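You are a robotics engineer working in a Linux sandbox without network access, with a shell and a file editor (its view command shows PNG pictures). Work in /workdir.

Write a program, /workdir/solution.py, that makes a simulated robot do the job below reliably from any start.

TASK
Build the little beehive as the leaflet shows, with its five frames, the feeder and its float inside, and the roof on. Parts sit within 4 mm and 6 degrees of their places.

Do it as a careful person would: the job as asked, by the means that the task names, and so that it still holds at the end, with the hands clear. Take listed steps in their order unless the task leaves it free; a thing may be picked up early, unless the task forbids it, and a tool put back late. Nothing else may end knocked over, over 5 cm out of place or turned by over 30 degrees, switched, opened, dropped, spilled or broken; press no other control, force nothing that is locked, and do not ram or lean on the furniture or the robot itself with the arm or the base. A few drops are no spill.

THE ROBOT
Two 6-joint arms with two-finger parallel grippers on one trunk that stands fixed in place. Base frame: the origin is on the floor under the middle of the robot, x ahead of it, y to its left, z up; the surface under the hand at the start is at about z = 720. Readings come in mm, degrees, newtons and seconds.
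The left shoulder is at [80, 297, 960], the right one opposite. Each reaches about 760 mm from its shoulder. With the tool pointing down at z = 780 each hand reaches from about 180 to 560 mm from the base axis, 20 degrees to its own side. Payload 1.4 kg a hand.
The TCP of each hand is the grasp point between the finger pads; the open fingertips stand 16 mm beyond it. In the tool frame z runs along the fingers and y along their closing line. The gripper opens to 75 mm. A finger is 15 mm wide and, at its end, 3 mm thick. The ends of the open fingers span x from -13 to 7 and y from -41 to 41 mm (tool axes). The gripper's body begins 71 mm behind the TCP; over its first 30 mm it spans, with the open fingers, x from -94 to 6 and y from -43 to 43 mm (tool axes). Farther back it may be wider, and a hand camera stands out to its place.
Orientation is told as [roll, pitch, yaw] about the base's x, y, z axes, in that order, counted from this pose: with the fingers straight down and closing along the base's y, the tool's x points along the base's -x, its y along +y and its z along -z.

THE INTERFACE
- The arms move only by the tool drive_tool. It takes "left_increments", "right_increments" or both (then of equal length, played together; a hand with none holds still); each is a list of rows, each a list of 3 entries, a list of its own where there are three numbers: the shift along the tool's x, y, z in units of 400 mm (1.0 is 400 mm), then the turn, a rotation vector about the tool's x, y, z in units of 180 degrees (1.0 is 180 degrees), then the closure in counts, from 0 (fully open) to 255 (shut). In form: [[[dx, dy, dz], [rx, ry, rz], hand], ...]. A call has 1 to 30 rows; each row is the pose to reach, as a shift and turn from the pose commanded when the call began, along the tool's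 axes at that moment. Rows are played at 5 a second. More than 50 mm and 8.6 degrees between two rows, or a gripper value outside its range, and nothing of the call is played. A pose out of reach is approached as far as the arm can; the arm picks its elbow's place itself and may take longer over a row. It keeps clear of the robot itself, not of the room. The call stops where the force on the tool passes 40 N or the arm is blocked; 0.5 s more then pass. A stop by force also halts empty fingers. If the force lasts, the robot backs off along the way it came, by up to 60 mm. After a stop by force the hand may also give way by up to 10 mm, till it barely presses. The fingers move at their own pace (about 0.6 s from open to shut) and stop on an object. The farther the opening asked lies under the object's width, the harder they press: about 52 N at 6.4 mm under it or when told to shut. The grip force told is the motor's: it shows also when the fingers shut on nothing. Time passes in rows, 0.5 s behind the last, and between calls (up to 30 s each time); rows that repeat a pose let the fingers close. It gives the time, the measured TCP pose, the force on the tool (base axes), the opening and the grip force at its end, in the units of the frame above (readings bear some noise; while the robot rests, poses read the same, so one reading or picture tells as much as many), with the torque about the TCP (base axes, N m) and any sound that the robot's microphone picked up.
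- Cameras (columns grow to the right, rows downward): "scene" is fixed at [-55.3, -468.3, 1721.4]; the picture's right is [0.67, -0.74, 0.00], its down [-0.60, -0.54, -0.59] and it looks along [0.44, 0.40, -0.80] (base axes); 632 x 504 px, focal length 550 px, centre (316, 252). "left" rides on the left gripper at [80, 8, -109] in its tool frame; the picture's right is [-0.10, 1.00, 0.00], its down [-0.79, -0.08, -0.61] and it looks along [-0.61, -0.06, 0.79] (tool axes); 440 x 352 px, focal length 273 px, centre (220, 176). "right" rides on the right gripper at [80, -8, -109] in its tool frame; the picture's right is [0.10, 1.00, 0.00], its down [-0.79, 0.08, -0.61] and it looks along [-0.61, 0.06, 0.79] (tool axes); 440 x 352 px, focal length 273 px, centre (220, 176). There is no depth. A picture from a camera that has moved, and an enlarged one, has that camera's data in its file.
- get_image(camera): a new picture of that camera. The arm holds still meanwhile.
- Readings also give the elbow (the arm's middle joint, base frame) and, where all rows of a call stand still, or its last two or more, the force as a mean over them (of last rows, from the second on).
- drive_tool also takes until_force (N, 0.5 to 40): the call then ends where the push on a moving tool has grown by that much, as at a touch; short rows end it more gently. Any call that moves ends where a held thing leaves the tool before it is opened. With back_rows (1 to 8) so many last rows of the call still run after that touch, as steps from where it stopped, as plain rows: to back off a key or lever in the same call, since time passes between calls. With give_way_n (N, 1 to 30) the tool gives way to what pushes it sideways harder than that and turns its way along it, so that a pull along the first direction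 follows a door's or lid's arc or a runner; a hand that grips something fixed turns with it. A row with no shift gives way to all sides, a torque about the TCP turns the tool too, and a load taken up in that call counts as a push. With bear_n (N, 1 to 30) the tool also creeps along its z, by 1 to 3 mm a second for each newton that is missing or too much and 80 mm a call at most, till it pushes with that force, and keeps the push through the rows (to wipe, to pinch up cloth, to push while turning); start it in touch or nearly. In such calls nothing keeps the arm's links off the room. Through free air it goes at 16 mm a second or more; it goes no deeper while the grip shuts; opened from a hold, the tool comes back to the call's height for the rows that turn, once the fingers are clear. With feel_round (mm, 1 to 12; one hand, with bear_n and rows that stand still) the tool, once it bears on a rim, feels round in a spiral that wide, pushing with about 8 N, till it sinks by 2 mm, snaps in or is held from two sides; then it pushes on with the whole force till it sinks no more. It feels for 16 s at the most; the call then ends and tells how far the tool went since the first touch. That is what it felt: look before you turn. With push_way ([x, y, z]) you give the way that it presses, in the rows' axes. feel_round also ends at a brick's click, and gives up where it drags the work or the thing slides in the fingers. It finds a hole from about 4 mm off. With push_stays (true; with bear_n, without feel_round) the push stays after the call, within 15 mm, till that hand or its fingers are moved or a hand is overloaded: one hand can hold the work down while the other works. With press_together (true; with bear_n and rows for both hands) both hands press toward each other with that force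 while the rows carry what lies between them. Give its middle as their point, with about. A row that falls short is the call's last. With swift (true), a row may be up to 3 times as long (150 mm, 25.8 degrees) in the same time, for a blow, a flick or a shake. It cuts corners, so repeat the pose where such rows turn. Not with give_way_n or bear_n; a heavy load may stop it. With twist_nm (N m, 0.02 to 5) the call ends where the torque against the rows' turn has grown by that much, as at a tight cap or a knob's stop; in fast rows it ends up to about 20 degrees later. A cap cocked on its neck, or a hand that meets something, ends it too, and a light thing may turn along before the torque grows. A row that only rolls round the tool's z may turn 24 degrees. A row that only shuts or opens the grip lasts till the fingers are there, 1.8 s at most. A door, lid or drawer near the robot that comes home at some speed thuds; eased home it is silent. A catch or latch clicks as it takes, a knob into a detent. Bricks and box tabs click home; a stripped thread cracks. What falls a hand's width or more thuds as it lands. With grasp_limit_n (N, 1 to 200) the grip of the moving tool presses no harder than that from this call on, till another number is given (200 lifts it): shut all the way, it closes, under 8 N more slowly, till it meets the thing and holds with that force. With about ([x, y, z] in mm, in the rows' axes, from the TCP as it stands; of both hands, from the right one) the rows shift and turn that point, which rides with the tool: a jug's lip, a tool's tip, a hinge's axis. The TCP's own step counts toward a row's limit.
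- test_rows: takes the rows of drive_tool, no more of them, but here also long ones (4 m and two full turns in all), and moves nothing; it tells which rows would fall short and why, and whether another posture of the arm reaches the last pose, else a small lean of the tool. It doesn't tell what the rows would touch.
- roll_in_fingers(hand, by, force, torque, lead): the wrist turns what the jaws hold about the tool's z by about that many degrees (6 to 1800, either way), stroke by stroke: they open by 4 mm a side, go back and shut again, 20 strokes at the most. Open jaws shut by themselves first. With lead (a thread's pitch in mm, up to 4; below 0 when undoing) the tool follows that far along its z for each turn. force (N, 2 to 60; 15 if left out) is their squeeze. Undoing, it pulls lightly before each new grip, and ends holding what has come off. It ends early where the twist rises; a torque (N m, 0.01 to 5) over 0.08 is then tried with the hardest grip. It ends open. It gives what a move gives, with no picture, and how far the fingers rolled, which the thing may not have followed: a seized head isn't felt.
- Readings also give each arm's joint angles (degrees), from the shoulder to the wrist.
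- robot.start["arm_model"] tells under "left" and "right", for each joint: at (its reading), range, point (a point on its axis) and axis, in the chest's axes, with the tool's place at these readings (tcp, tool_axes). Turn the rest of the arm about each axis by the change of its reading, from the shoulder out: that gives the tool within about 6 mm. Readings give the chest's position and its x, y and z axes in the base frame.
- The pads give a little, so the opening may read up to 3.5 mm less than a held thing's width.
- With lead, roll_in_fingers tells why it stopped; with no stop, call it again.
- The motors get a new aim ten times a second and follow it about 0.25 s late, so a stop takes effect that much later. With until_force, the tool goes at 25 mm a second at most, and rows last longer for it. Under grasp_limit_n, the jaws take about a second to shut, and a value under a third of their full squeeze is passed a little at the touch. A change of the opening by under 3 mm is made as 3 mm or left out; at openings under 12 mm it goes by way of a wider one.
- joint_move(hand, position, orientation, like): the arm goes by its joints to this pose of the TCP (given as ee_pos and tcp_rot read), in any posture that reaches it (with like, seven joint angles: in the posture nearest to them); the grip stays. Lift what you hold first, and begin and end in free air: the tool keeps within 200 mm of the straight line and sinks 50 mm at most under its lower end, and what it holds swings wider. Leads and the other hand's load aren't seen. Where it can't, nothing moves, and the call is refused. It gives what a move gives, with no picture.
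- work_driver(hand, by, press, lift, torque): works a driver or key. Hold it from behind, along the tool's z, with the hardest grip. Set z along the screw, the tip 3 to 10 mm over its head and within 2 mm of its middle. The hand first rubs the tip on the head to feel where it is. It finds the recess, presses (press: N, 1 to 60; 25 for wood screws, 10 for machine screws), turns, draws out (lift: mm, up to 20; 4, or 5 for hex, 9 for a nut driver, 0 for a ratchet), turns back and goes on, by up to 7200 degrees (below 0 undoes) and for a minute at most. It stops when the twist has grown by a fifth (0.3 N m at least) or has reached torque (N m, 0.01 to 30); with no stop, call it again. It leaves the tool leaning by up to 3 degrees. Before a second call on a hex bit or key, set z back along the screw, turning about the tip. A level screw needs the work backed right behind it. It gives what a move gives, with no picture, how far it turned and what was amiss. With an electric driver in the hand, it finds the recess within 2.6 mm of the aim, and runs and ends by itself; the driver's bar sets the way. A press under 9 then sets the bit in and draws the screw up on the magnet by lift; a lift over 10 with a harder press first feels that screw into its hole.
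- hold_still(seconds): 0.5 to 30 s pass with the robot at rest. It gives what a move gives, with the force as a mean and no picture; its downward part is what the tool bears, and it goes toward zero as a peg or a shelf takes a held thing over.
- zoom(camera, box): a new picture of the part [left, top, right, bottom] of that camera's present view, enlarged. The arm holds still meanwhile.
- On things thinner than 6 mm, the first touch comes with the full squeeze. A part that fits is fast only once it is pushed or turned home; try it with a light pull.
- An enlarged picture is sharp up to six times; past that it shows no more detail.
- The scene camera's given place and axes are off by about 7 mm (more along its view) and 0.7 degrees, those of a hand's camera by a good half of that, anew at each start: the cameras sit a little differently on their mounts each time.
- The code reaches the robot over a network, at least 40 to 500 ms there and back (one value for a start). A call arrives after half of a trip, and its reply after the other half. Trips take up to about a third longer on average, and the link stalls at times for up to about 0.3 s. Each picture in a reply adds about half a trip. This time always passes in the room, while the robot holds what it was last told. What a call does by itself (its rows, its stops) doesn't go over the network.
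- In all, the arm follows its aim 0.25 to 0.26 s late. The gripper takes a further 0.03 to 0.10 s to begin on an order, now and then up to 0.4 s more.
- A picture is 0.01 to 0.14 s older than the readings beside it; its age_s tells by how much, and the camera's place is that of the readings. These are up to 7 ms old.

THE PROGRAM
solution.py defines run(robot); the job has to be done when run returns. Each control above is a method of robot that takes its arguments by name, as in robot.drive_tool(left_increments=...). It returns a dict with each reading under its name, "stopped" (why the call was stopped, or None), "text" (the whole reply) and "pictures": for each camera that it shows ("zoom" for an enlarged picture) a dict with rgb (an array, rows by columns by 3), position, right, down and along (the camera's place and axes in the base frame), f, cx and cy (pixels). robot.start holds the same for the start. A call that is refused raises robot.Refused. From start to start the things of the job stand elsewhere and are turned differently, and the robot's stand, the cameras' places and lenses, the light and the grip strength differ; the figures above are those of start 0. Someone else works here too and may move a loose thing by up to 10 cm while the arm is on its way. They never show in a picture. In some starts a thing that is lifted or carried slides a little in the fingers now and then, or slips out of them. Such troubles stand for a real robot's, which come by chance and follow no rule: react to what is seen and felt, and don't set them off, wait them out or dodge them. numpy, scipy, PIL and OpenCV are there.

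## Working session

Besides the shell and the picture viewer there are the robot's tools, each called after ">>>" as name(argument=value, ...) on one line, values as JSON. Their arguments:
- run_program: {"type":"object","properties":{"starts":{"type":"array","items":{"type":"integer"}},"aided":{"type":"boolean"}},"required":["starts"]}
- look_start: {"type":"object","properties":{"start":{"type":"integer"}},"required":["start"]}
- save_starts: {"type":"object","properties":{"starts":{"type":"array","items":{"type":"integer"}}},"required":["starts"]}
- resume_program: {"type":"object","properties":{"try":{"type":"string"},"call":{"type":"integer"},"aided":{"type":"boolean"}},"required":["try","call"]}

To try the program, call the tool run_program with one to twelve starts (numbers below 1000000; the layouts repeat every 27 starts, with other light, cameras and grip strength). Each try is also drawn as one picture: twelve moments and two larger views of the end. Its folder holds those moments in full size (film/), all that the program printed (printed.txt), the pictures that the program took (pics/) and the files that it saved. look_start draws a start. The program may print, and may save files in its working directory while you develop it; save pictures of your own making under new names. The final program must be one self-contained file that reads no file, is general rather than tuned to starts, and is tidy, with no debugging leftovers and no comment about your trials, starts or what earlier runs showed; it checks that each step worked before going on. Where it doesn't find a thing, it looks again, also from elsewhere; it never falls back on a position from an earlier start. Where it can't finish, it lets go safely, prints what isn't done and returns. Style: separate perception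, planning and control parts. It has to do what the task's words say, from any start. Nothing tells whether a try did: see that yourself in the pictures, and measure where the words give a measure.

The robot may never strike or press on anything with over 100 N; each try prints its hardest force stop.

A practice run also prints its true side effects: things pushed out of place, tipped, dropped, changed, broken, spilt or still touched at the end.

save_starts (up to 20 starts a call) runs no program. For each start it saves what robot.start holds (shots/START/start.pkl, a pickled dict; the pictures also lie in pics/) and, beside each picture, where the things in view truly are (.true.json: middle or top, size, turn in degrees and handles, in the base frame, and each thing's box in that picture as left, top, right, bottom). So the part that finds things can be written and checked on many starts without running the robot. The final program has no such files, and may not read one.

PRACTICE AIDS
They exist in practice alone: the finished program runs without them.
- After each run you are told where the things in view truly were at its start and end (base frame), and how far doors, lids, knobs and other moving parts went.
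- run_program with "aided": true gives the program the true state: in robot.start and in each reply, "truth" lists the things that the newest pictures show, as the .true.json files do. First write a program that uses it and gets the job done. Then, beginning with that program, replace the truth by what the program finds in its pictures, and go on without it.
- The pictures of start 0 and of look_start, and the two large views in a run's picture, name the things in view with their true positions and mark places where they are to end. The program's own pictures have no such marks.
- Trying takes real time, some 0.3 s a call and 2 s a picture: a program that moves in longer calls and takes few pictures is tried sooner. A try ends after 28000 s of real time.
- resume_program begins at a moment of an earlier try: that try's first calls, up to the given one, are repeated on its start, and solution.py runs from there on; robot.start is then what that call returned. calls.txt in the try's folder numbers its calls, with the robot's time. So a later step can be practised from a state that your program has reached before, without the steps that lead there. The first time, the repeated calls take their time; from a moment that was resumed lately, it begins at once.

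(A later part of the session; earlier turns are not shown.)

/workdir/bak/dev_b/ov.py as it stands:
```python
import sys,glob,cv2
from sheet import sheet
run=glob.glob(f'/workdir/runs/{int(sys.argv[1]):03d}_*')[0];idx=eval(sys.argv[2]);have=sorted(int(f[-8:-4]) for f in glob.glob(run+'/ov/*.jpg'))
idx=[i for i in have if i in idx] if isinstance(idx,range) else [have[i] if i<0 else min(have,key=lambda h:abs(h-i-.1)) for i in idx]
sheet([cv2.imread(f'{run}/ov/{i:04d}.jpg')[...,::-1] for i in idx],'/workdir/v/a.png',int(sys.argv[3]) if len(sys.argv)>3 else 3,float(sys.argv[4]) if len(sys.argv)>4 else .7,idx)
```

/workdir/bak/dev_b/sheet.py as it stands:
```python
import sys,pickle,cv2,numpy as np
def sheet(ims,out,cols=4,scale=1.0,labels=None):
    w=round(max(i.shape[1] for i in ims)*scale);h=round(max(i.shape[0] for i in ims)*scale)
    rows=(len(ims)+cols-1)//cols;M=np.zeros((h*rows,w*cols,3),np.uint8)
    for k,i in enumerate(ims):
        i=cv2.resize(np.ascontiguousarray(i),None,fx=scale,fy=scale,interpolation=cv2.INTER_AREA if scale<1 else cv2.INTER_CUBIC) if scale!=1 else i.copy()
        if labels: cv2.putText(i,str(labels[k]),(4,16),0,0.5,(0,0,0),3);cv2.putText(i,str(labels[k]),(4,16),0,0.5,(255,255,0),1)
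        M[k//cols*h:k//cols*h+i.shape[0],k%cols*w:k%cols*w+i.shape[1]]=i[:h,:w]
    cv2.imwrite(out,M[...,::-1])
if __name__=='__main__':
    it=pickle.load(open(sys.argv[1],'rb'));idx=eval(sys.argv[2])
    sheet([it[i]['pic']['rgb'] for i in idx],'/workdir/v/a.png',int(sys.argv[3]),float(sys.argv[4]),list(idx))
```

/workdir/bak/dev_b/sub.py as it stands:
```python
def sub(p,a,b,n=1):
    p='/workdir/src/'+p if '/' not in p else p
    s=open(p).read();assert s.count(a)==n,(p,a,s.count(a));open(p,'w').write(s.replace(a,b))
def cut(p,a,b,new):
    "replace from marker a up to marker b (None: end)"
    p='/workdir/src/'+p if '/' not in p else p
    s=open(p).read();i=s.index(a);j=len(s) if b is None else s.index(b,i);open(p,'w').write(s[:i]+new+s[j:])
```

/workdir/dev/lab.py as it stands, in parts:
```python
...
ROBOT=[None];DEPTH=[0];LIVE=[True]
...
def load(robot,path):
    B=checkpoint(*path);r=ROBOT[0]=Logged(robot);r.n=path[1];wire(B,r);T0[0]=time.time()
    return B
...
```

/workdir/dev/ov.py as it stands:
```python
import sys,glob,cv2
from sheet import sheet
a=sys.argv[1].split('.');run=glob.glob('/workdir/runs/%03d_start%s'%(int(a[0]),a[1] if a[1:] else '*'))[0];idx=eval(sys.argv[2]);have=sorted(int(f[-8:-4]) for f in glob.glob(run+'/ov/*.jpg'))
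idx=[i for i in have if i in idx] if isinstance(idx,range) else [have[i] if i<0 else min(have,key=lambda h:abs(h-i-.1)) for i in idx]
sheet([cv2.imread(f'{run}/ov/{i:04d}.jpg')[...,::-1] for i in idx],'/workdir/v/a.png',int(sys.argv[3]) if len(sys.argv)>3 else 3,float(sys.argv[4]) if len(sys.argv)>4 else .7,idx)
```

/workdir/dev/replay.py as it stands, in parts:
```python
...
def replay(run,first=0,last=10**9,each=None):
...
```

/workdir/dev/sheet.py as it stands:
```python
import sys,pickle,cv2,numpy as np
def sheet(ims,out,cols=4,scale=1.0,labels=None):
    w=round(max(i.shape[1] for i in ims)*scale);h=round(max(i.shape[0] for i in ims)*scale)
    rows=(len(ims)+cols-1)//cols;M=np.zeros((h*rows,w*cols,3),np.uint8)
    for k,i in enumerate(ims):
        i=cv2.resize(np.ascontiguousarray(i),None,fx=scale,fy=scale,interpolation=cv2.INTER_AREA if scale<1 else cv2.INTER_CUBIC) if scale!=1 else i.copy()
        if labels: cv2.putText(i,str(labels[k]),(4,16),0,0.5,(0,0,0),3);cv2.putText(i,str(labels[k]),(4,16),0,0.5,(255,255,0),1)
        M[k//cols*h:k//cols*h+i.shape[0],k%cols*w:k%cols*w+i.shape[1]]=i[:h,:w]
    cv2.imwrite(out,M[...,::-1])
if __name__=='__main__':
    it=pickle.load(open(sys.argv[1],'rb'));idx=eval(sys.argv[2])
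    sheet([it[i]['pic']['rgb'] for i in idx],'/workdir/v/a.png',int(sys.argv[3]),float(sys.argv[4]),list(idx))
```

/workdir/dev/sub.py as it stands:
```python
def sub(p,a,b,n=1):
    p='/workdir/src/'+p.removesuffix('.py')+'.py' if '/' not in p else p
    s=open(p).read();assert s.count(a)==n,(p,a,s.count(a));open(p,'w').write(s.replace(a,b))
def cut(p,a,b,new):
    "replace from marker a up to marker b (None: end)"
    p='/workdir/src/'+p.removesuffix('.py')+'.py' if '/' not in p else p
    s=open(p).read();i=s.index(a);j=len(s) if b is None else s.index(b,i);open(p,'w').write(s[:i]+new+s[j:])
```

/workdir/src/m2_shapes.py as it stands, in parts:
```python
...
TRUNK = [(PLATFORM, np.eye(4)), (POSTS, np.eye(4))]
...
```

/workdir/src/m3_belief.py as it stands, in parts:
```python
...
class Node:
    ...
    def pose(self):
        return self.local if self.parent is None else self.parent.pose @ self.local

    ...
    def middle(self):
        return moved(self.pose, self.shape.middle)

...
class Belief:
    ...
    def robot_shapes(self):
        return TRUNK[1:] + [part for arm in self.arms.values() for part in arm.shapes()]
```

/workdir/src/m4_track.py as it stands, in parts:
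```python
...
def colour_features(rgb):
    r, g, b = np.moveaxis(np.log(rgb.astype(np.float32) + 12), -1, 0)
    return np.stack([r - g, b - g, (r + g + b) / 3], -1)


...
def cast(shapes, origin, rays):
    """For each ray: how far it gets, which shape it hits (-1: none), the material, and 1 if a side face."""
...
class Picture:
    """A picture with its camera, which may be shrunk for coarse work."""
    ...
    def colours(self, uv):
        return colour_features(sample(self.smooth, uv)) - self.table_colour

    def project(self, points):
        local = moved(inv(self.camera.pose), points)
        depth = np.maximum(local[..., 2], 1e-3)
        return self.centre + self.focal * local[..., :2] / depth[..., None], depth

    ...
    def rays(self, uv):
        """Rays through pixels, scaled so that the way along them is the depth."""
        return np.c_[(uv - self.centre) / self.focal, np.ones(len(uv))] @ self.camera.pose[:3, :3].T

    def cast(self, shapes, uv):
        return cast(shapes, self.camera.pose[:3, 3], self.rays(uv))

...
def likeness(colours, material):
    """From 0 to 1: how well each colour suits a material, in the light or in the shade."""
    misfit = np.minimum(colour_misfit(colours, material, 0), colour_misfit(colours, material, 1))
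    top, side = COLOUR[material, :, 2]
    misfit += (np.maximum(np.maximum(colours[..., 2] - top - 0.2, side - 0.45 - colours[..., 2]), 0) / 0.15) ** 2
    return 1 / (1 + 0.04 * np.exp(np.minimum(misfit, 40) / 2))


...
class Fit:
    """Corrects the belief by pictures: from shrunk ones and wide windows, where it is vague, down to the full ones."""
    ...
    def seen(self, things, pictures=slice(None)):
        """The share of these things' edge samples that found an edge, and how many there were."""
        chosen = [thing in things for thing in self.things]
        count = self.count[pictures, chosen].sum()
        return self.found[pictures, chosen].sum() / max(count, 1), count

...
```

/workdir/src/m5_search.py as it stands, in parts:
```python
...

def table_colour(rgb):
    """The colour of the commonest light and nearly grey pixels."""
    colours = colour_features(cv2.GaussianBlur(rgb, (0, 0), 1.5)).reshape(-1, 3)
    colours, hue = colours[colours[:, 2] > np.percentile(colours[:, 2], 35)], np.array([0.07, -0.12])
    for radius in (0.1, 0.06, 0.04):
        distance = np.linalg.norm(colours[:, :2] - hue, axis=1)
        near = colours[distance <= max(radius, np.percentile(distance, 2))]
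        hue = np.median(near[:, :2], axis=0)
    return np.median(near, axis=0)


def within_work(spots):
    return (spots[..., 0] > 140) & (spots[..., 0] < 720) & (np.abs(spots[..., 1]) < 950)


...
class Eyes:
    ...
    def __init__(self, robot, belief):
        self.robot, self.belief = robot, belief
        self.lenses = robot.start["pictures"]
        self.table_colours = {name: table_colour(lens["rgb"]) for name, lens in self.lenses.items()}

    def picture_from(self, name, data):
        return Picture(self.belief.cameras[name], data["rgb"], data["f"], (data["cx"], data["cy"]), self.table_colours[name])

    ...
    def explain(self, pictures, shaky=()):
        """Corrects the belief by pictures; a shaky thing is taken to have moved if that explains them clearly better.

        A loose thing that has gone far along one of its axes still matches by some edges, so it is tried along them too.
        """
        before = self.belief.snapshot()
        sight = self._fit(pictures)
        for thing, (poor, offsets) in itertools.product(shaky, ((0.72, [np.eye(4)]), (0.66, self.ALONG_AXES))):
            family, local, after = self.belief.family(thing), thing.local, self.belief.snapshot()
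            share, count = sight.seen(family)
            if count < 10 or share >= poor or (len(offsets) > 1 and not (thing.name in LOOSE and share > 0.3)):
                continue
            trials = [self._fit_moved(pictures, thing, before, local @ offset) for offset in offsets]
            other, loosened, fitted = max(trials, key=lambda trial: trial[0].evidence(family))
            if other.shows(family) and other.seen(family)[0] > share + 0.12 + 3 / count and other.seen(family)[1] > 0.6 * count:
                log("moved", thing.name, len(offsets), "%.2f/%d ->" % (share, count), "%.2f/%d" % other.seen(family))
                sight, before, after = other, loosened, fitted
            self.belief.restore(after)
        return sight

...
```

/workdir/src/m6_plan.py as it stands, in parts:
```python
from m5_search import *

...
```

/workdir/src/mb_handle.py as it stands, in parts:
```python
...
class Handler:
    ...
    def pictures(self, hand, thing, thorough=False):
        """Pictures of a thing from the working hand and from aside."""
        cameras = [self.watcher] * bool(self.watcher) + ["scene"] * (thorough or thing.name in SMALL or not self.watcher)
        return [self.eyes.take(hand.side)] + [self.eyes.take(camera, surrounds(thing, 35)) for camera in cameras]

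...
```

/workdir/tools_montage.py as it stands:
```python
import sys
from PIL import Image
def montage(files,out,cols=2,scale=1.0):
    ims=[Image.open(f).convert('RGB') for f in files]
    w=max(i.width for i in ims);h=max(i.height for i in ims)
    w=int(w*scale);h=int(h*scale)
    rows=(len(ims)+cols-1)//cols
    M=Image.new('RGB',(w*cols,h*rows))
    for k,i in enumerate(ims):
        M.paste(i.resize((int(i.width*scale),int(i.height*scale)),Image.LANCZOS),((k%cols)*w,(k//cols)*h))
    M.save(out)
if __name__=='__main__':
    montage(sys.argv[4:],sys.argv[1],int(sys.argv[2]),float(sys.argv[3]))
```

View /workdir/v/a.png

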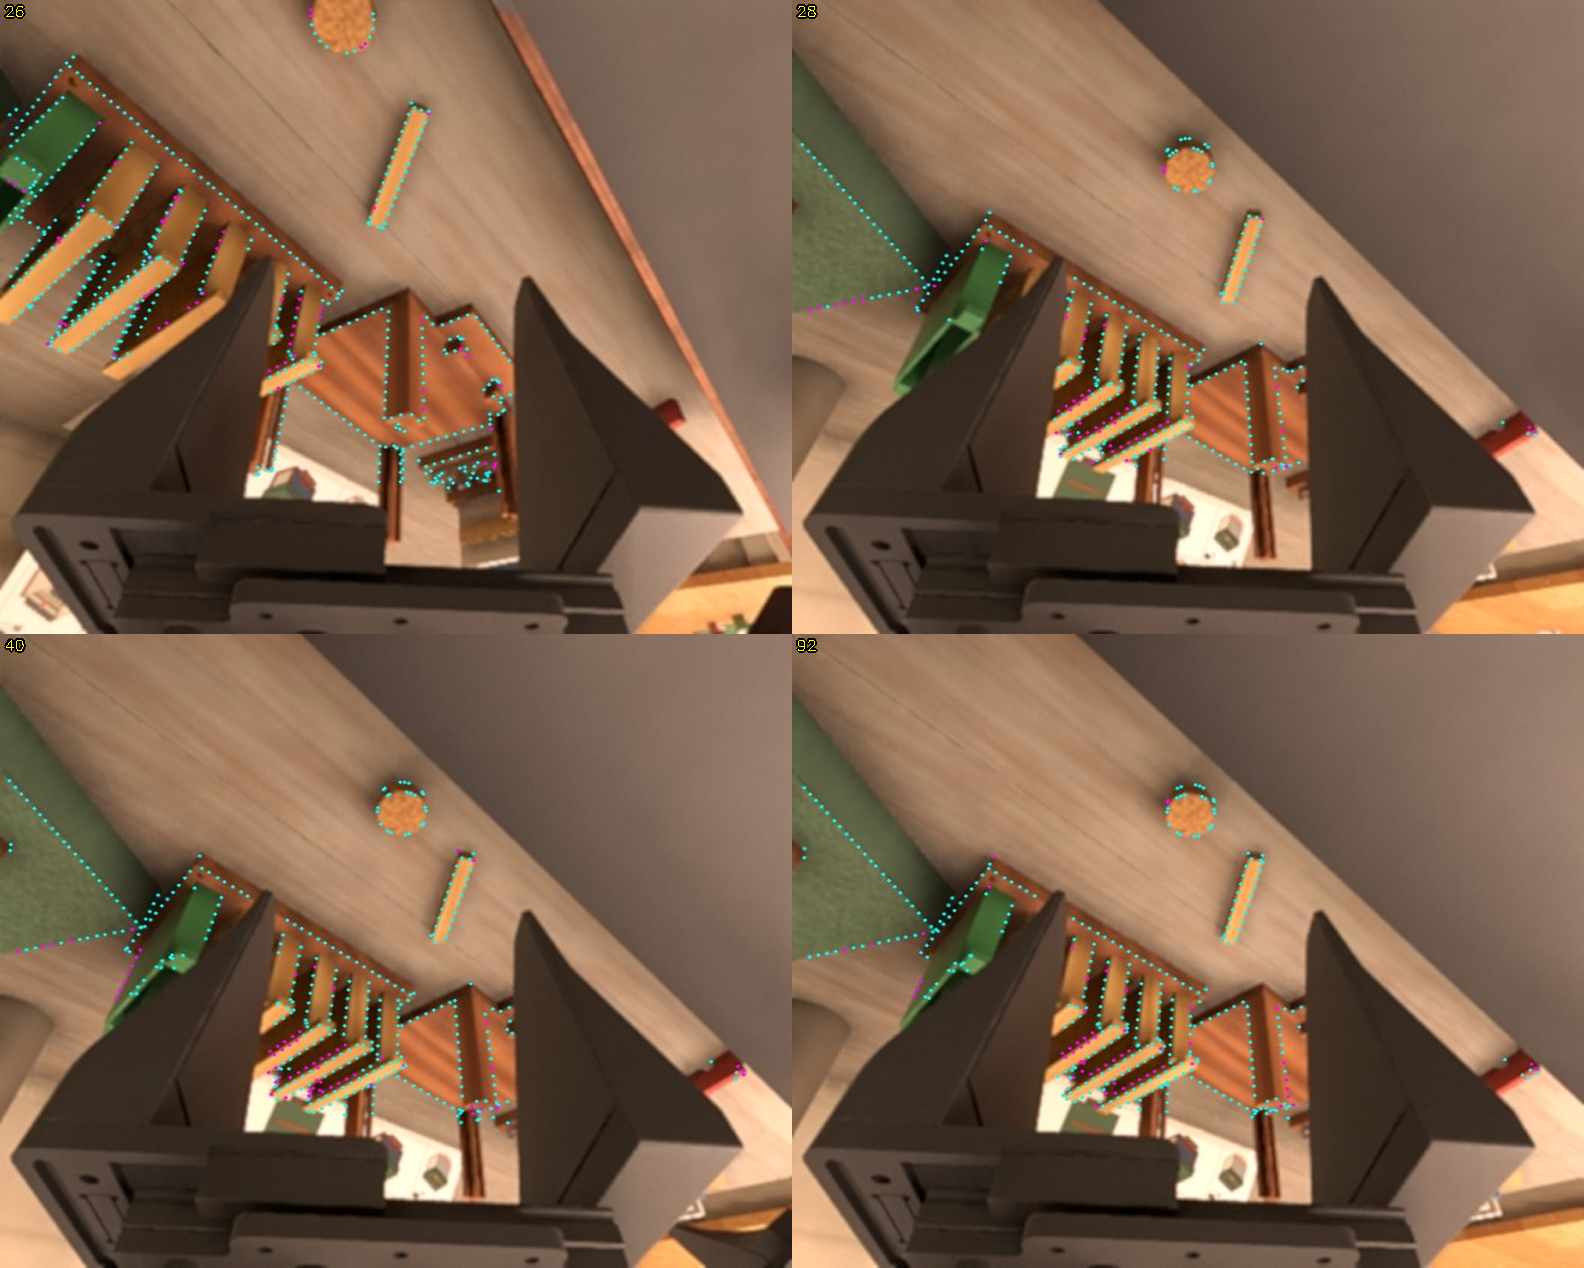

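```bash
cd /workdir/dev; export OMP_NUM_THREADS=1; cat > t44.py <<'E'
"t44.py run first last [name]: replay; prints the terms of the colour test"
from replay import *
import m4_track
os.chdir('/tmp');builtins.log=lambda *a:None
old=Fit._filled;seen=set()
def filled(self,picture,j):
    thing=self.things[j];r=old(self,picture,j)
    outline = picture.project(thing.corners)[0]
    margin = 0.25 * np.ptp(outline, axis=0).min() + 3
    low, high = np.clip([outline.min(0) - margin, outline.max(0) + margin], 0, picture.size)
    spacing = max(1.0, np.sqrt(np.prod(high - low)) / 40)
    pixels = picture.pixels(spacing, low, high)
    key=(ROBOT[0].n,picture.camera.name,thing.name,tuple((thing.middle//8).tolist()))
    if pixels.size<50 or key in seen or self.count[self.pictures.index(picture),j]<8 or thing.name not in sys.argv[4:]: return r
    seen.add(key)
    owner = picture.cast([(other.shape, other.pose) for other in self.things] + self.others, pixels.reshape(-1, 2))[1].reshape(pixels.shape[:2])
    away = spacing * cv2.distanceTransform((owner != j).astype(np.uint8), cv2.DIST_L2, 3)
    c=picture.colours(pixels);alike = likeness(c, thing.shape.material[0]);I,A=owner==j,(owner < 0) & (away > 2) & (away < margin)
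    k=self.pictures.index(picture)
    if I.any() and A.any(): print(*key[:3],thing.middle.round(),'edge %.2f/%d'%(self.found[k,j]/self.count[k,j],self.count[k,j]),'-> %.2f in %.2f around %.2f table %.2f'%(r,alike[I].mean(),alike[A].mean(),likeness(c,0)[A].mean()),np.median(c[I],axis=0).round(2),np.median(c[A],axis=0).round(2),picture.table_colour.round(2))
    return r
Fit._filled=filled
replay(sys.argv[1],int(sys.argv[2]),int(sys.argv[3]),lambda *a:None)
E
timeout 550 python3 t44.py 50.193 0 41 cork float | cut -c1-200
```

```text
22 scene camera float [276. -67. 726.] edge 0.88/22 -> 1.00 in 0.90 around 0.00 table 0.95 [ 0.13 -0.24 -0.01] [ 0.    0.03 -0.14] [ 0.11 -0.19  4.92]
22 scene camera cork [ 238. -163.  732.] edge 0.89/16 -> 1.00 in 0.95 around 0.00 table 0.95 [ 0.21 -0.26 -0.16] [ 0.    0.02 -0.23] [ 0.11 -0.19  4.92]
26 right camera float [276. -67. 726.] edge 0.62/35 -> 1.00 in 0.84 around 0.10 table 0.03 [ 0.3  -0.36 -0.4 ] [ 0.17 -0.06 -0.48] [ 0.06 -0.17  5.46]
26 right camera cork [ 237. -163.  732.] edge 0.70/14 -> 0.42 in 0.88 around 0.36 table 0.02 [ 0.37 -0.37 -0.53] [ 0.17 -0.06 -0.52] [ 0.06 -0.17  5.46]
26 right camera float [ 196. -119.  726.] edge 0.09/27 -> 0.00 in 0.13 around 0.18 table 0.06 [ 0.16 -0.06 -0.56] [ 0.16 -0.06 -0.52] [ 0.06 -0.17  5.46]
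26 right camera float [ 206. -114.  726.] edge 0.13/30 -> 0.00 in 0.20 around 0.18 table 0.06 [ 0.16 -0.06 -0.54] [ 0.16 -0.06 -0.52] [ 0.06 -0.17  5.46]
26 right camera float [ 320. -135.  726.] edge 0.02/35 -> 0.00 in 0.05 around 0.06 table 0.02 [ 0.16 -0.06 -0.46] [ 0.16 -0.06 -0.47] [ 0.06 -0.17  5.46]
26 right camera float [ 322. -137.  726.] edge 0.01/35 -> 0.00 in 0.05 around 0.06 table 0.02 [ 0.16 -0.06 -0.46] [ 0.16 -0.06 -0.46] [ 0.06 -0.17  5.46]
26 right camera float [ 224. -102.  726.] edge 0.21/37 -> 0.00 in 0.31 around 0.19 table 0.05 [ 0.16 -0.06 -0.53] [ 0.16 -0.06 -0.52] [ 0.06 -0.17  5.46]
26 right camera float [ 309. -124.  726.] edge 0.01/36 -> 0.00 in 0.05 around 0.06 table 0.01 [ 0.16 -0.05 -0.44] [ 0.17 -0.06 -0.46] [ 0.06 -0.17  5.46]
26 right camera float [ 310. -119.  726.] edge 0.00/34 -> 0.00 in 0.05 around 0.06 table 0.01 [ 0.16 -0.05 -0.44] [ 0.17 -0.06 -0.47] [ 0.06 -0.17  5.46]
26 right camera float [245. -87. 726.] edge 0.37/37 -> 0.45 in 0.49 around 0.16 table 0.03 [ 0.26 -0.25 -0.45] [ 0.16 -0.06 -0.51] [ 0.06 -0.17  5.46]
26 right camera float [242. -90. 726.] edge 0.31/39 -> 0.37 in 0.46 around 0.16 table 0.03 [ 0.23 -0.17 -0.47] [ 0.16 -0.06 -0.52] [ 0.06 -0.17  5.46]
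26 right camera float [280. -73. 726.] edge 0.35/33 -> 0.61 in 0.66 around 0.21 table 0.01 [ 0.27 -0.24 -0.73] [ 0.18 -0.07 -0.48] [ 0.06 -0.17  5.46]
26 right camera float [ 298. -101.  726.] edge 0.00/36 -> 0.00 in 0.06 around 0.07 table 0.01 [ 0.17 -0.06 -0.45] [ 0.17 -0.06 -0.47] [ 0.06 -0.17  5.46]
26 right camera float [290. -58. 726.] edge 0.44/33 -> 1.00 in 0.76 around 0.16 table 0.03 [ 0.3  -0.35 -0.4 ] [ 0.17 -0.06 -0.48] [ 0.06 -0.17  5.46]
26 right camera float [310. -44. 726.] edge 0.36/30 -> 0.70 in 0.59 around 0.16 table 0.03 [ 0.28 -0.33 -0.4 ] [ 0.17 -0.06 -0.47] [ 0.06 -0.17  5.46]
26 right camera float [269. -57. 726.] edge 0.14/34 -> 0.00 in 0.23 around 0.33 table 0.03 [ 0.16 -0.06 -0.45] [ 0.16 -0.05 -0.41] [ 0.06 -0.17  5.46]
26 right camera float [253. -34. 726.] edge 0.00/33 -> 0.00 in 0.04 around 0.04 table 0.04 [ 0.15 -0.05 -0.4 ] [ 0.15 -0.05 -0.4 ] [ 0.06 -0.17  5.46]
26 right camera float [325. -35. 726.] edge 0.26/26 -> 0.29 in 0.45 around 0.17 table 0.03 [ 0.22 -0.13 -0.41] [ 0.17 -0.06 -0.48] [ 0.06 -0.17  5.46]
26 right camera float [240. -16. 726.] edge 0.00/32 -> 0.00 in 0.04 around 0.06 table 0.03 [ 0.16 -0.05 -0.41] [ 0.16 -0.05 -0.41] [ 0.06 -0.17  5.46]
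26 right camera float [241. -16. 726.] edge 0.00/32 -> 0.00 in 0.04 around 0.05 table 0.03 [ 0.16 -0.05 -0.41] [ 0.16 -0.05 -0.41] [ 0.06 -0.17  5.46]
26 right camera float [345. -23. 726.] edge 0.17/24 -> 0.00 in 0.28 around 0.21 table 0.04 [ 0.19 -0.07 -0.43] [ 0.18 -0.06 -0.47] [ 0.06 -0.17  5.46]
26 right camera float [215.   8. 726.] edge 0.04/33 -> 0.00 in 0.15 around 0.13 table 0.04 [ 0.17 -0.07 -0.54] [ 0.17 -0.06 -0.47] [ 0.06 -0.17  5.46]
26 right camera float [229.   2. 726.] edge 0.00/32 -> 0.00 in 0.05 around 0.13 table 0.04 [ 0.16 -0.05 -0.43] [ 0.17 -0.06 -0.43] [ 0.06 -0.17  5.46]
28 right camera float [276. -67. 726.] edge 0.70/25 -> 1.00 in 0.84 around 0.07 table 0.03 [ 0.29 -0.35 -0.36] [ 0.17 -0.06 -0.42] [ 0.06 -0.17  5.46]
28 right camera cork [ 238. -162.  732.] edge 0.76/23 -> 0.04 in 0.85 around 0.42 table 0.05 [ 0.37 -0.36 -0.52] [ 0.17 -0.06 -0.55] [ 0.06 -0.17  5.46]
38 left camera float [276. -67. 726.] edge 0.90/28 -> 1.00 in 0.91 around 0.00 table 0.96 [ 0.14 -0.33 -0.1 ] [ 0.   -0.   -0.15] [ 0.11 -0.16  4.98]
38 left camera cork [ 238. -162.  732.] edge 0.90/15 -> 1.00 in 0.93 around 0.00 table 0.95 [ 0.21 -0.3  -0.2 ] [ 0.   -0.01 -0.24] [ 0.11 -0.16  4.98]
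40 right camera float [276. -67. 726.] edge 0.71/25 -> 1.00 in 0.84 around 0.09 table 0.02 [ 0.3  -0.36 -0.37] [ 0.17 -0.06 -0.44] [ 0.06 -0.17  5.46]
40 right camera cork [ 237. -162.  732.] edge 0.77/23 -> 0.00 in 0.86 around 0.45 table 0.05 [ 0.37 -0.36 -0.53] [ 0.17 -0.06 -0.58] [ 0.06 -0.17  5.46]
```

```bash
cd /workdir/dev; export OMP_NUM_THREADS=1; python3 ov.py 50.194 "[670,671]" 2 1.2
```

```text
(no output)
```

View /workdir/v/a.png

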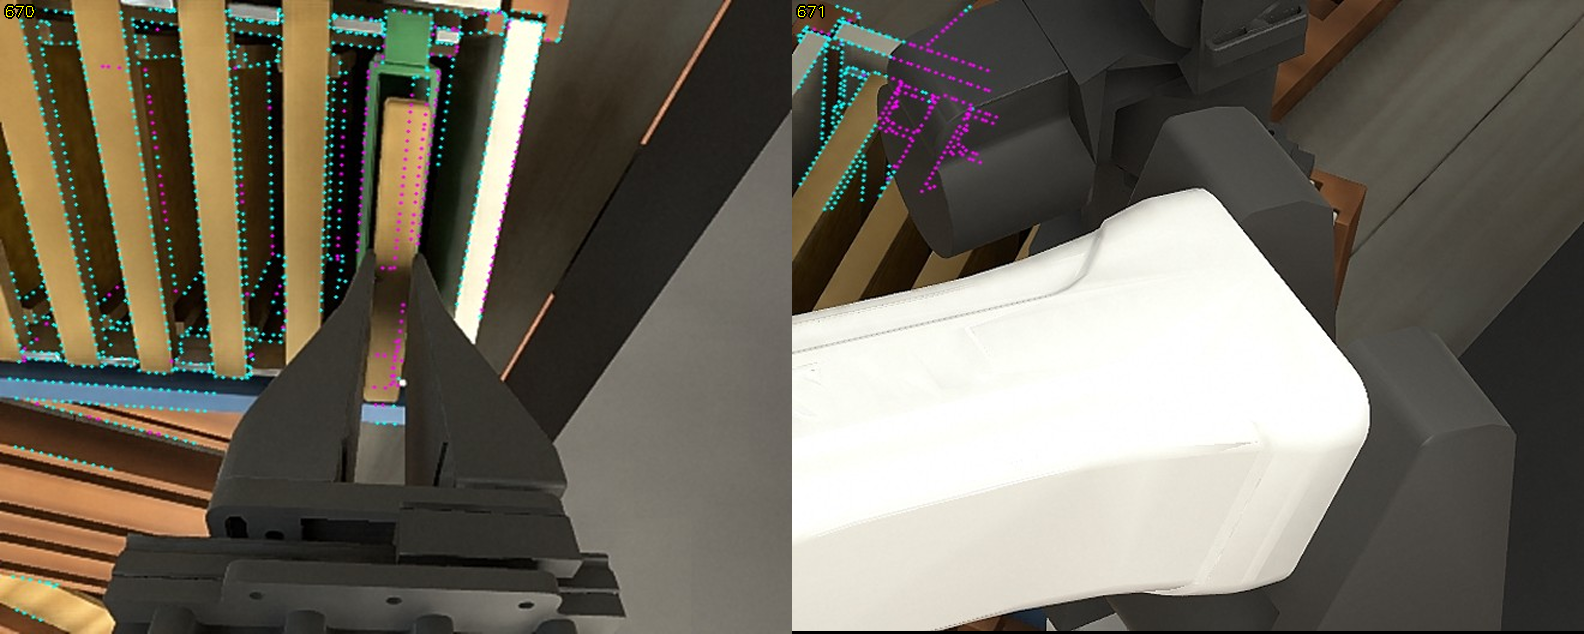

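```bash
cd /workdir/dev; export OMP_NUM_THREADS=1; python3 - <<'E'
import sys;sys.path.insert(0,'/workdir/dev')
from sub import *
sub('m5_search',"not (thing.name in LOOSE and share > 0.3)","not (thing.parent is None and share > 0.3)")
sub('m5_search',"A loose thing that has gone far along","A thing on the bench that has gone far along")
E
ls ../runs | wc -l; ls -d ../runs/*/pics | wc -l; ls ../shots | wc -l; df -h /workdir | tail -1; ls ../runs/050_start193/pics | head -8; cat ../runs/050_start193/pics/$(ls ../runs/050_start193/pics | grep json | head -1); python3 ../tools_montage.py ../v/a.png 3 1 ../runs/050_start193/pics/000_*.png
```

```text
145
45
14
/dev/vda        252G   19G   63G  23% /
000_left.json
000_left.png
000_right.json
000_right.png
000_scene.json
000_scene.png
004_scene.json
004_scene.png
{"position": [260.6, 208.0, 1058.6], "right": [0.1013, 0.9948, -0.0067], "down": [0.785, -0.0757, 0.6149], "along": [0.6112, -0.0677, -0.7886], "f": 273.4, "cx": 220.0, "cy": 176.0, "age_s": 0.087}
```

View /workdir/v/a.png

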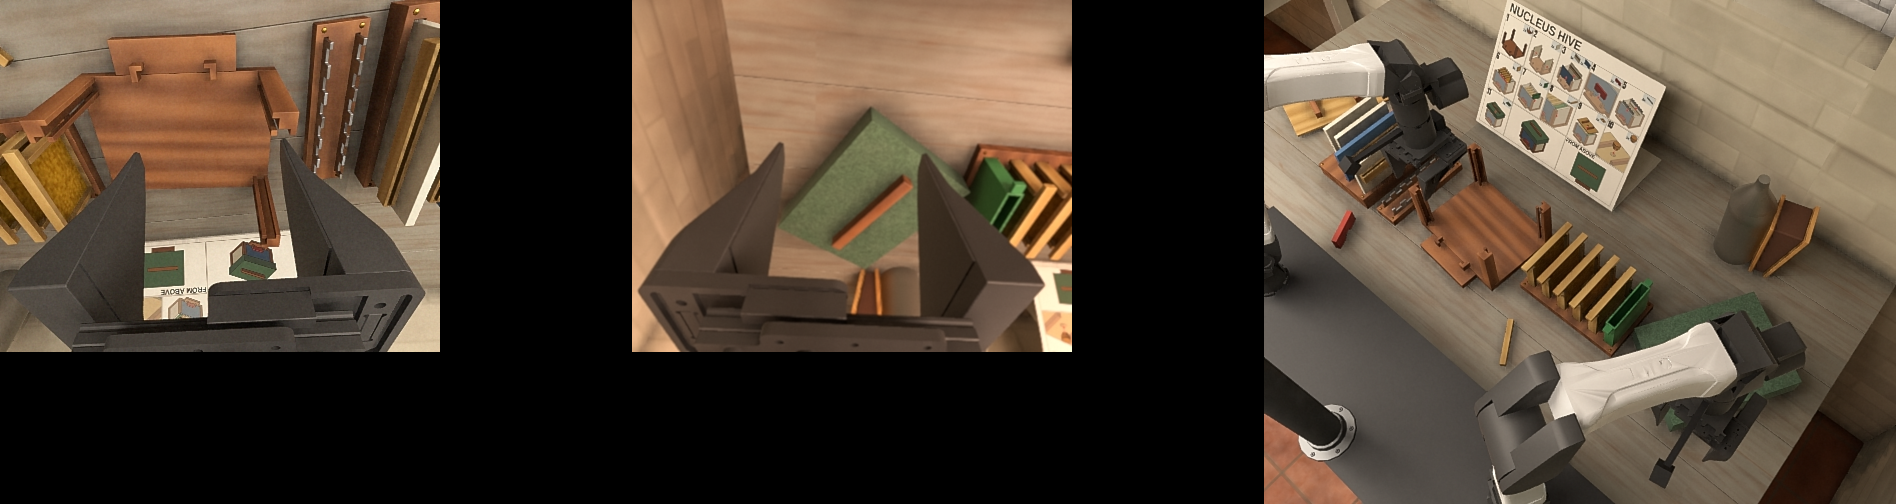

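```bash
cd /workdir/dev; export OMP_NUM_THREADS=1; cat > t45.py <<'E'
"bench colour estimates for all saved starts"
from lab import *
seen={}
for f in sorted(glob.glob('/workdir/runs/*/cp0.pkl')):
    k=int(f.split('start')[1].split('/')[0])
    if k in seen: continue
    try: n,B=pickle.load(open(f,'rb'))
    except Exception as e: continue
    seen[k]=1
    try: b=Belief(B.eyes.start) if hasattr(B.eyes,'start') else B.belief
    except Exception: continue
    for name,lens in B.eyes.lenses.items():
        P=Picture(b.cameras[name],lens['rgb'],lens['f'],(lens['cx'],lens['cy']),np.zeros(3))
        px=P.pixels(4).reshape(-1,2);c=P.colours(px)
        shapes=[p for a in b.arms.values() for p in a.shapes()]+TRUNK
        d,own,mat,_=P.cast(shapes,px);spot=P.camera.pose[:3,3]+P.rays(px)*d[:,None]
        seen[k,name]=(table_colour(lens['rgb']),c,own>=0,(own<0)&within_work(spot),lens['rgb'])
pickle.dump({k:v for k,v in seen.items() if isinstance(k,tuple)},open('/tmp/tc.pkl','wb'))
print(len(seen))
E
python3 t45.py; python3 - <<'E'
import pickle,numpy as np
D=pickle.load(open('/tmp/tc.pkl','rb'))
for cam in ('left','right','scene'):
    R=[(k[0],*v[0],*np.median(v[1][v[2]],axis=0)) for k,v in D.items() if k[1]==cam];R=np.array(R)
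    d=R[:,1:4]-R[:,4:7];m=np.median(d,0)
    print(cam,len(R),'table',np.median(R[:,1:4],0).round(2),R[:,1:4].std(0).round(3),'table-robot',m.round(3),(1.48*np.median(abs(d-m),0)).round(3))
    for r,e in zip(R,d-m):
        if np.hypot(*e[:2])>.06 or abs(e[2])>.45: print('   ',int(r[0]),r[1:].round(2),e.round(2))
E
```

```text
368
left 92 table [ 0.07 -0.12  5.02] [0.028 0.031 0.106] table-robot [ 0.02  -0.054  0.653] [0.01  0.008 0.1  ]
right 92 table [ 0.07 -0.13  4.99] [0.025 0.028 0.114] table-robot [ 0.027 -0.048  0.724] [0.006 0.009 0.101]
    193 [ 0.06 -0.17  5.46  0.21 -0.19  4.28] [-0.17  0.07  0.45]
scene 92 table [ 0.07 -0.15  5.  ] [0.025 0.029 0.102] table-robot [ 0.043 -0.1    0.492] [0.003 0.009 0.184]
    136 [ 0.09 -0.14  4.94  0.08 -0.12  4.23] [-0.03  0.08  0.22]
```

```bash
cd /workdir/dev; export OMP_NUM_THREADS=1; python3 - <<'E'
import sys;sys.path.insert(0,'/workdir/dev')
from sub import *
cut('m5_search','def table_colour(rgb):','    for radius in (0.1','''def table_colour(picture, robot_shapes):
    """The colour of the commonest light pixels that are a little warmer than the robot's grey."""
    pixels = picture.pixels(4).reshape(-1, 2)
    greys = picture.colours(pixels)[picture.cast(robot_shapes, pixels)[1] >= 0, :2]
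    hue = np.median(np.r_[greys, [(0.04, -0.05)]], axis=0) + (0.03, -0.07)
    colours = colour_features(cv2.GaussianBlur(picture.rgb, (0, 0), 1.5)).reshape(-1, 3)
    colours = colours[colours[:, 2] > np.percentile(colours[:, 2], 35)]
''')
sub('m5_search','''        self.table_colours = {name: table_colour(lens["rgb"]) for name, lens in self.lenses.items()}
''','''        self.table_colours = dict.fromkeys(self.lenses, 0.0)
        for name, lens in self.lenses.items():
            self.table_colours[name] = table_colour(self.picture_from(name, lens), belief.robot_shapes() + TRUNK[:1])
''')
E
sed -n '/def robot_shapes/,/^$/p' ../src/m3_belief.py; grep -n "table_colour(" *.py | grep -v t45 | head; cat > t45.py <<'E'
from lab import *
D=pickle.load(open('/tmp/tc.pkl','rb'));seen=set();out=[]
for f in sorted(glob.glob('/workdir/runs/*/cp0.pkl')):
    k=int(f.split('start')[1].split('/')[0])
    if k in seen or (k,'left') not in D: continue
    try: n,B=pickle.load(open(f,'rb'))
    except Exception: continue
    seen.add(k);b=B.belief
    for name,lens in B.eyes.lenses.items():
        P=Picture(b.cameras[name],lens['rgb'],lens['f'],(lens['cx'],lens['cy']),0.0)
        e=table_colour(P,b.robot_shapes()+TRUNK[:1]);d=e-D[k,name][0];out.append(d)
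        if (abs(d)>(.01,.01,.04)).any(): print(k,name,e.round(2),d.round(2),e.dtype)
print(len(out),np.median(np.abs(out),0))
E
python3 t45.py
```

```text
    def robot_shapes(self):
        return TRUNK[1:] + [part for arm in self.arms.values() for part in arm.shapes()]
plat.py:7:    L=pickle.load(open(f'/workdir/shots/{st}/start.pkl','rb'))['pictures']['scene'];P=Picture(cam,L['rgb'],L['f'],(L['cx'],L['cy']),table_colour(L['rgb']))
t1.py:4:b=Belief(d);init_truth(b,start,[t for x in it for t in x['truth'] or []]);tc={k:table_colour(p['rgb']) for k,p in d['pictures'].items()};ims={}
t2.py:5:    b=Belief(d);init_truth(b,start,[t for x in it for t in x['truth'] or []]);tc={k:table_colour(p['rgb']) for k,p in d['pictures'].items()};sup=[];last={};n={}
t4.py:5:b=Belief(d);init_truth(b,start);tc={k:table_colour(p['rgb']) for k,p in d['pictures'].items()};q0=0;out=[]
1 scene [ 0.05 -0.08  4.99] [-0.01  0.03 -0.11] float32
2 scene [ 0.02 -0.1   5.13] [-0.    0.02  0.05] float32
136 scene [ 0.12 -0.23  4.88] [ 0.03 -0.08 -0.06] float32
143 left [ 0.13 -0.18  4.96] [ 0.   -0.   -0.07] float32
193 right [ 0.24 -0.24  5.  ] [ 0.18 -0.08 -0.45] float32
216 right [ 0.   -0.04  4.97] [-0.01  0.01  0.05] float32
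276 [0. 0. 0.]
```

```bash
cd /workdir/dev; export OMP_NUM_THREADS=1; python3 - <<'E'
import pickle,numpy as np,cv2
D=pickle.load(open('/tmp/tc.pkl','rb'))
out=[]
for k,v in D.items():
    old,c,rob,work,rgb=v
    hue=np.median(c[rob,:2],0)+(0.03,-0.07)
    cs=c[work];cs=cs[cs[:,2]>np.percentile(cs[:,2],20)]
    for r in (.1,.06,.04):
        d=np.linalg.norm(cs[:,:2]-hue,axis=1);near=cs[d<=max(r,np.percentile(d,2))];hue=np.median(near[:,:2],0)
    e=np.median(near,0);out.append(e-old)
    if (abs(e-old)>(.015,.02,.12)).any(): print(k,old.round(2),e.round(2),work.mean().round(2),(len(near)/len(c)).__round__(2))
o=np.array(out).reshape(-1,3,3);print(list(D)[:3],np.median(o,0).round(3),o.std(0).round(3))
cv2.imwrite('/workdir/v/a.png',np.hstack([D[k,'scene'][4] for k in (136,1,2)])[...,::-1])
E
```

```text
(9, 'scene') [ 0.08 -0.14  5.13] [ 0.07 -0.11  4.94] 0.24 0.11
(0, 'scene') [ 0.04 -0.11  5.15] [ 0.03 -0.09  5.  ] 0.26 0.12
(1, 'scene') [ 0.06 -0.12  5.09] [ 0.05 -0.08  4.88] 0.3 0.12
(3, 'scene') [ 0.11 -0.17  4.99] [ 0.11 -0.15  4.77] 0.35 0.17
(10, 'scene') [ 0.05 -0.14  4.88] [ 0.05 -0.12  4.73] 0.29 0.12
(11, 'scene') [ 0.13 -0.19  5.2 ] [ 0.13 -0.15  5.15] 0.25 0.11
(12, 'scene') [ 0.08 -0.14  4.89] [ 0.08 -0.13  4.69] 0.28 0.14
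(2, 'scene') [ 0.02 -0.11  5.08] [ 0.01 -0.07  4.86] 0.25 0.11
(5, 'scene') [ 0.1  -0.2   5.04] [ 0.1  -0.17  5.05] 0.31 0.18
(8, 'scene') [ 0.05 -0.18  5.04] [ 0.06 -0.18  4.7 ] 0.31 0.12
(28, 'scene') [ 0.06 -0.16  5.06] [ 0.06 -0.12  4.89] 0.32 0.13
(29, 'scene') [ 0.08 -0.15  5.08] [ 0.07 -0.12  4.94] 0.29 0.12
(34, 'scene') [ 0.08 -0.14  5.  ] [ 0.08 -0.12  4.84] 0.32 0.15
(38, 'scene') [ 0.11 -0.18  4.92] [ 0.1  -0.16  4.9 ] 0.23 0.11
(54, 'scene') [ 0.06 -0.14  5.  ] [ 0.06 -0.12  4.81] 0.26 0.11
(56, 'scene') [ 0.04 -0.06  5.07] [ 0.04 -0.03  5.07] 0.19 0.08
(57, 'scene') [ 0.05 -0.16  4.96] [ 0.04 -0.14  4.95] 0.3 0.16
(58, 'scene') [ 0.06 -0.13  5.08] [ 0.06 -0.11  5.06] 0.36 0.21
(59, 'scene') [ 0.13 -0.17  5.01] [ 0.12 -0.14  4.69] 0.13 0.05
(60, 'scene') [ 0.07 -0.15  4.86] [ 0.06 -0.1   4.64] 0.12 0.06
(61, 'scene') [ 0.12 -0.17  5.1 ] [ 0.12 -0.15  4.88] 0.28 0.14
(62, 'scene') [ 0.08 -0.18  4.89] [ 0.08 -0.14  4.7 ] 0.14 0.07
(63, 'scene') [ 0.08 -0.13  4.91] [ 0.07 -0.11  4.82] 0.31 0.13
(64, 'scene') [ 0.05 -0.12  4.97] [ 0.05 -0.1   4.85] 0.26 0.09
(66, 'scene') [ 0.09 -0.13  5.05] [ 0.09 -0.1   5.03] 0.3 0.16
(82, 'scene') [ 0.1  -0.19  5.05] [ 0.1  -0.17  4.9 ] 0.32 0.12
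(83, 'scene') [ 0.09 -0.21  4.81] [ 0.09 -0.18  4.6 ] 0.26 0.11
(84, 'scene') [ 0.1  -0.14  4.9 ] [ 0.1  -0.11  4.77] 0.29 0.15
(85, 'scene') [ 0.07 -0.14  4.97] [ 0.07 -0.11  4.68] 0.33 0.17
(86, 'scene') [ 0.09 -0.15  5.26] [ 0.09 -0.11  4.87] 0.11 0.05
(87, 'scene') [ 0.06 -0.13  4.78] [ 0.05 -0.11  4.5 ] 0.28 0.09
(88, 'scene') [ 0.08 -0.15  5.02] [ 0.08 -0.13  4.94] 0.26 0.11
(89, 'scene') [ 0.07 -0.17  5.06] [ 0.07 -0.15  4.8 ] 0.09 0.04
(91, 'scene') [ 0.08 -0.19  4.96] [ 0.07 -0.17  4.86] 0.38 0.13
(93, 'scene') [ 0.05 -0.12  4.92] [ 0.05 -0.1   4.69] 0.28 0.11
(108, 'scene') [ 0.09 -0.18  5.13] [ 0.09 -0.16  4.98] 0.31 0.15
(109, 'scene') [ 0.1  -0.16  5.09] [ 0.1  -0.13  5.01] 0.35 0.14
(110, 'scene') [ 0.07 -0.15  5.01] [ 0.06 -0.12  4.92] 0.27 0.12
(111, 'scene') [ 0.11 -0.18  5.27] [ 0.1  -0.14  5.29] 0.28 0.14
(112, 'scene') [ 0.09 -0.12  4.87] [ 0.09 -0.11  4.69] 0.29 0.15
(113, 'scene') [ 0.09 -0.18  5.08] [ 0.09 -0.16  4.99] 0.29 0.14
(114, 'scene') [ 0.05 -0.14  4.83] [ 0.06 -0.12  4.57] 0.31 0.12
(118, 'scene') [ 0.09 -0.15  4.91] [ 0.09 -0.12  4.85] 0.39 0.15
(119, 'scene') [ 0.06 -0.2   4.9 ] [ 0.06 -0.19  4.63] 0.31 0.13
(121, 'scene') [ 0.1  -0.21  5.  ] [ 0.09 -0.19  4.98] 0.31 0.17
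(135, 'scene') [ 0.07 -0.17  5.13] [ 0.07 -0.15  5.07] 0.32 0.15
(136, 'scene') [ 0.09 -0.14  4.94] [ 0.12 -0.21  4.79] 0.31 0.15
(137, 'scene') [ 0.01 -0.12  4.82] [ 0.01 -0.09  4.66] 0.28 0.12
(138, 'scene') [ 0.09 -0.16  5.17] [ 0.08 -0.12  5.16] 0.18 0.09
(143, 'scene') [ 0.11 -0.19  4.9 ] [ 0.11 -0.17  4.68] 0.31 0.13
(145, 'scene') [ 0.06 -0.15  5.01] [ 0.05 -0.12  4.94] 0.26 0.09
(147, 'scene') [ 0.04 -0.12  5.01] [ 0.04 -0.1   4.79] 0.17 0.08
(162, 'scene') [ 0.05 -0.12  5.02] [ 0.04 -0.1   4.79] 0.27 0.12
(163, 'scene') [ 0.08 -0.13  4.94] [ 0.07 -0.1   4.95] 0.27 0.12
(164, 'scene') [ 0.12 -0.18  5.1 ] [ 0.12 -0.16  4.9 ] 0.27 0.11
(165, 'scene') [ 0.08 -0.17  4.86] [ 0.09 -0.15  4.62] 0.29 0.12
(166, 'scene') [ 0.05 -0.14  5.  ] [ 0.05 -0.12  4.86] 0.29 0.15
(167, 'scene') [ 0.05 -0.12  5.19] [ 0.04 -0.1   5.22] 0.31 0.18
(168, 'scene') [ 0.05 -0.13  4.95] [ 0.04 -0.1   4.93] 0.24 0.13
(169, 'scene') [ 0.04 -0.15  5.  ] [ 0.04 -0.13  4.85] 0.34 0.15
(170, 'scene') [ 0.11 -0.16  5.04] [ 0.11 -0.13  4.94] 0.24 0.1
(172, 'scene') [ 0.05 -0.12  5.11] [ 0.05 -0.1   4.96] 0.31 0.11
(189, 'scene') [ 0.07 -0.13  5.2 ] [ 0.07 -0.1   5.2 ] 0.31 0.16
(190, 'scene') [ 0.07 -0.11  5.  ] [ 0.06 -0.09  4.86] 0.33 0.13
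(191, 'scene') [ 0.06 -0.16  5.  ] [ 0.06 -0.14  4.92] 0.3 0.14
(192, 'scene') [ 0.09 -0.13  5.15] [ 0.09 -0.11  5.01] 0.29 0.14
(193, 'scene') [ 0.11 -0.19  4.92] [ 0.11 -0.17  4.69] 0.31 0.16
(193, 'right') [ 0.06 -0.17  5.46] [ 0.24 -0.24  5.01] 0.63 0.31
(194, 'scene') [ 0.06 -0.16  5.05] [ 0.05 -0.13  4.97] 0.27 0.13
(196, 'scene') [ 0.06 -0.12  5.13] [ 0.06 -0.1   4.98] 0.35 0.15
(198, 'scene') [ 0.06 -0.15  4.93] [ 0.05 -0.13  4.82] 0.31 0.13
(216, 'scene') [ 0.05 -0.1   4.98] [ 0.05 -0.07  4.76] 0.27 0.12
(217, 'scene') [ 0.14 -0.17  4.91] [ 0.13 -0.15  4.79] 0.29 0.11
(218, 'scene') [ 0.06 -0.11  4.89] [ 0.06 -0.09  4.68] 0.24 0.1
(219, 'scene') [ 0.05 -0.17  5.01] [ 0.05 -0.15  4.75] 0.32 0.15
[(9, 'scene'), (9, 'right'), (9, 'left')] [[-0.002  0.021 -0.124]
 [-0.001  0.003  0.006]
 [-0.001  0.002  0.002]] [[0.005 0.012 0.093]
 [0.018 0.008 0.05 ]
 [0.002 0.002 0.024]]
```

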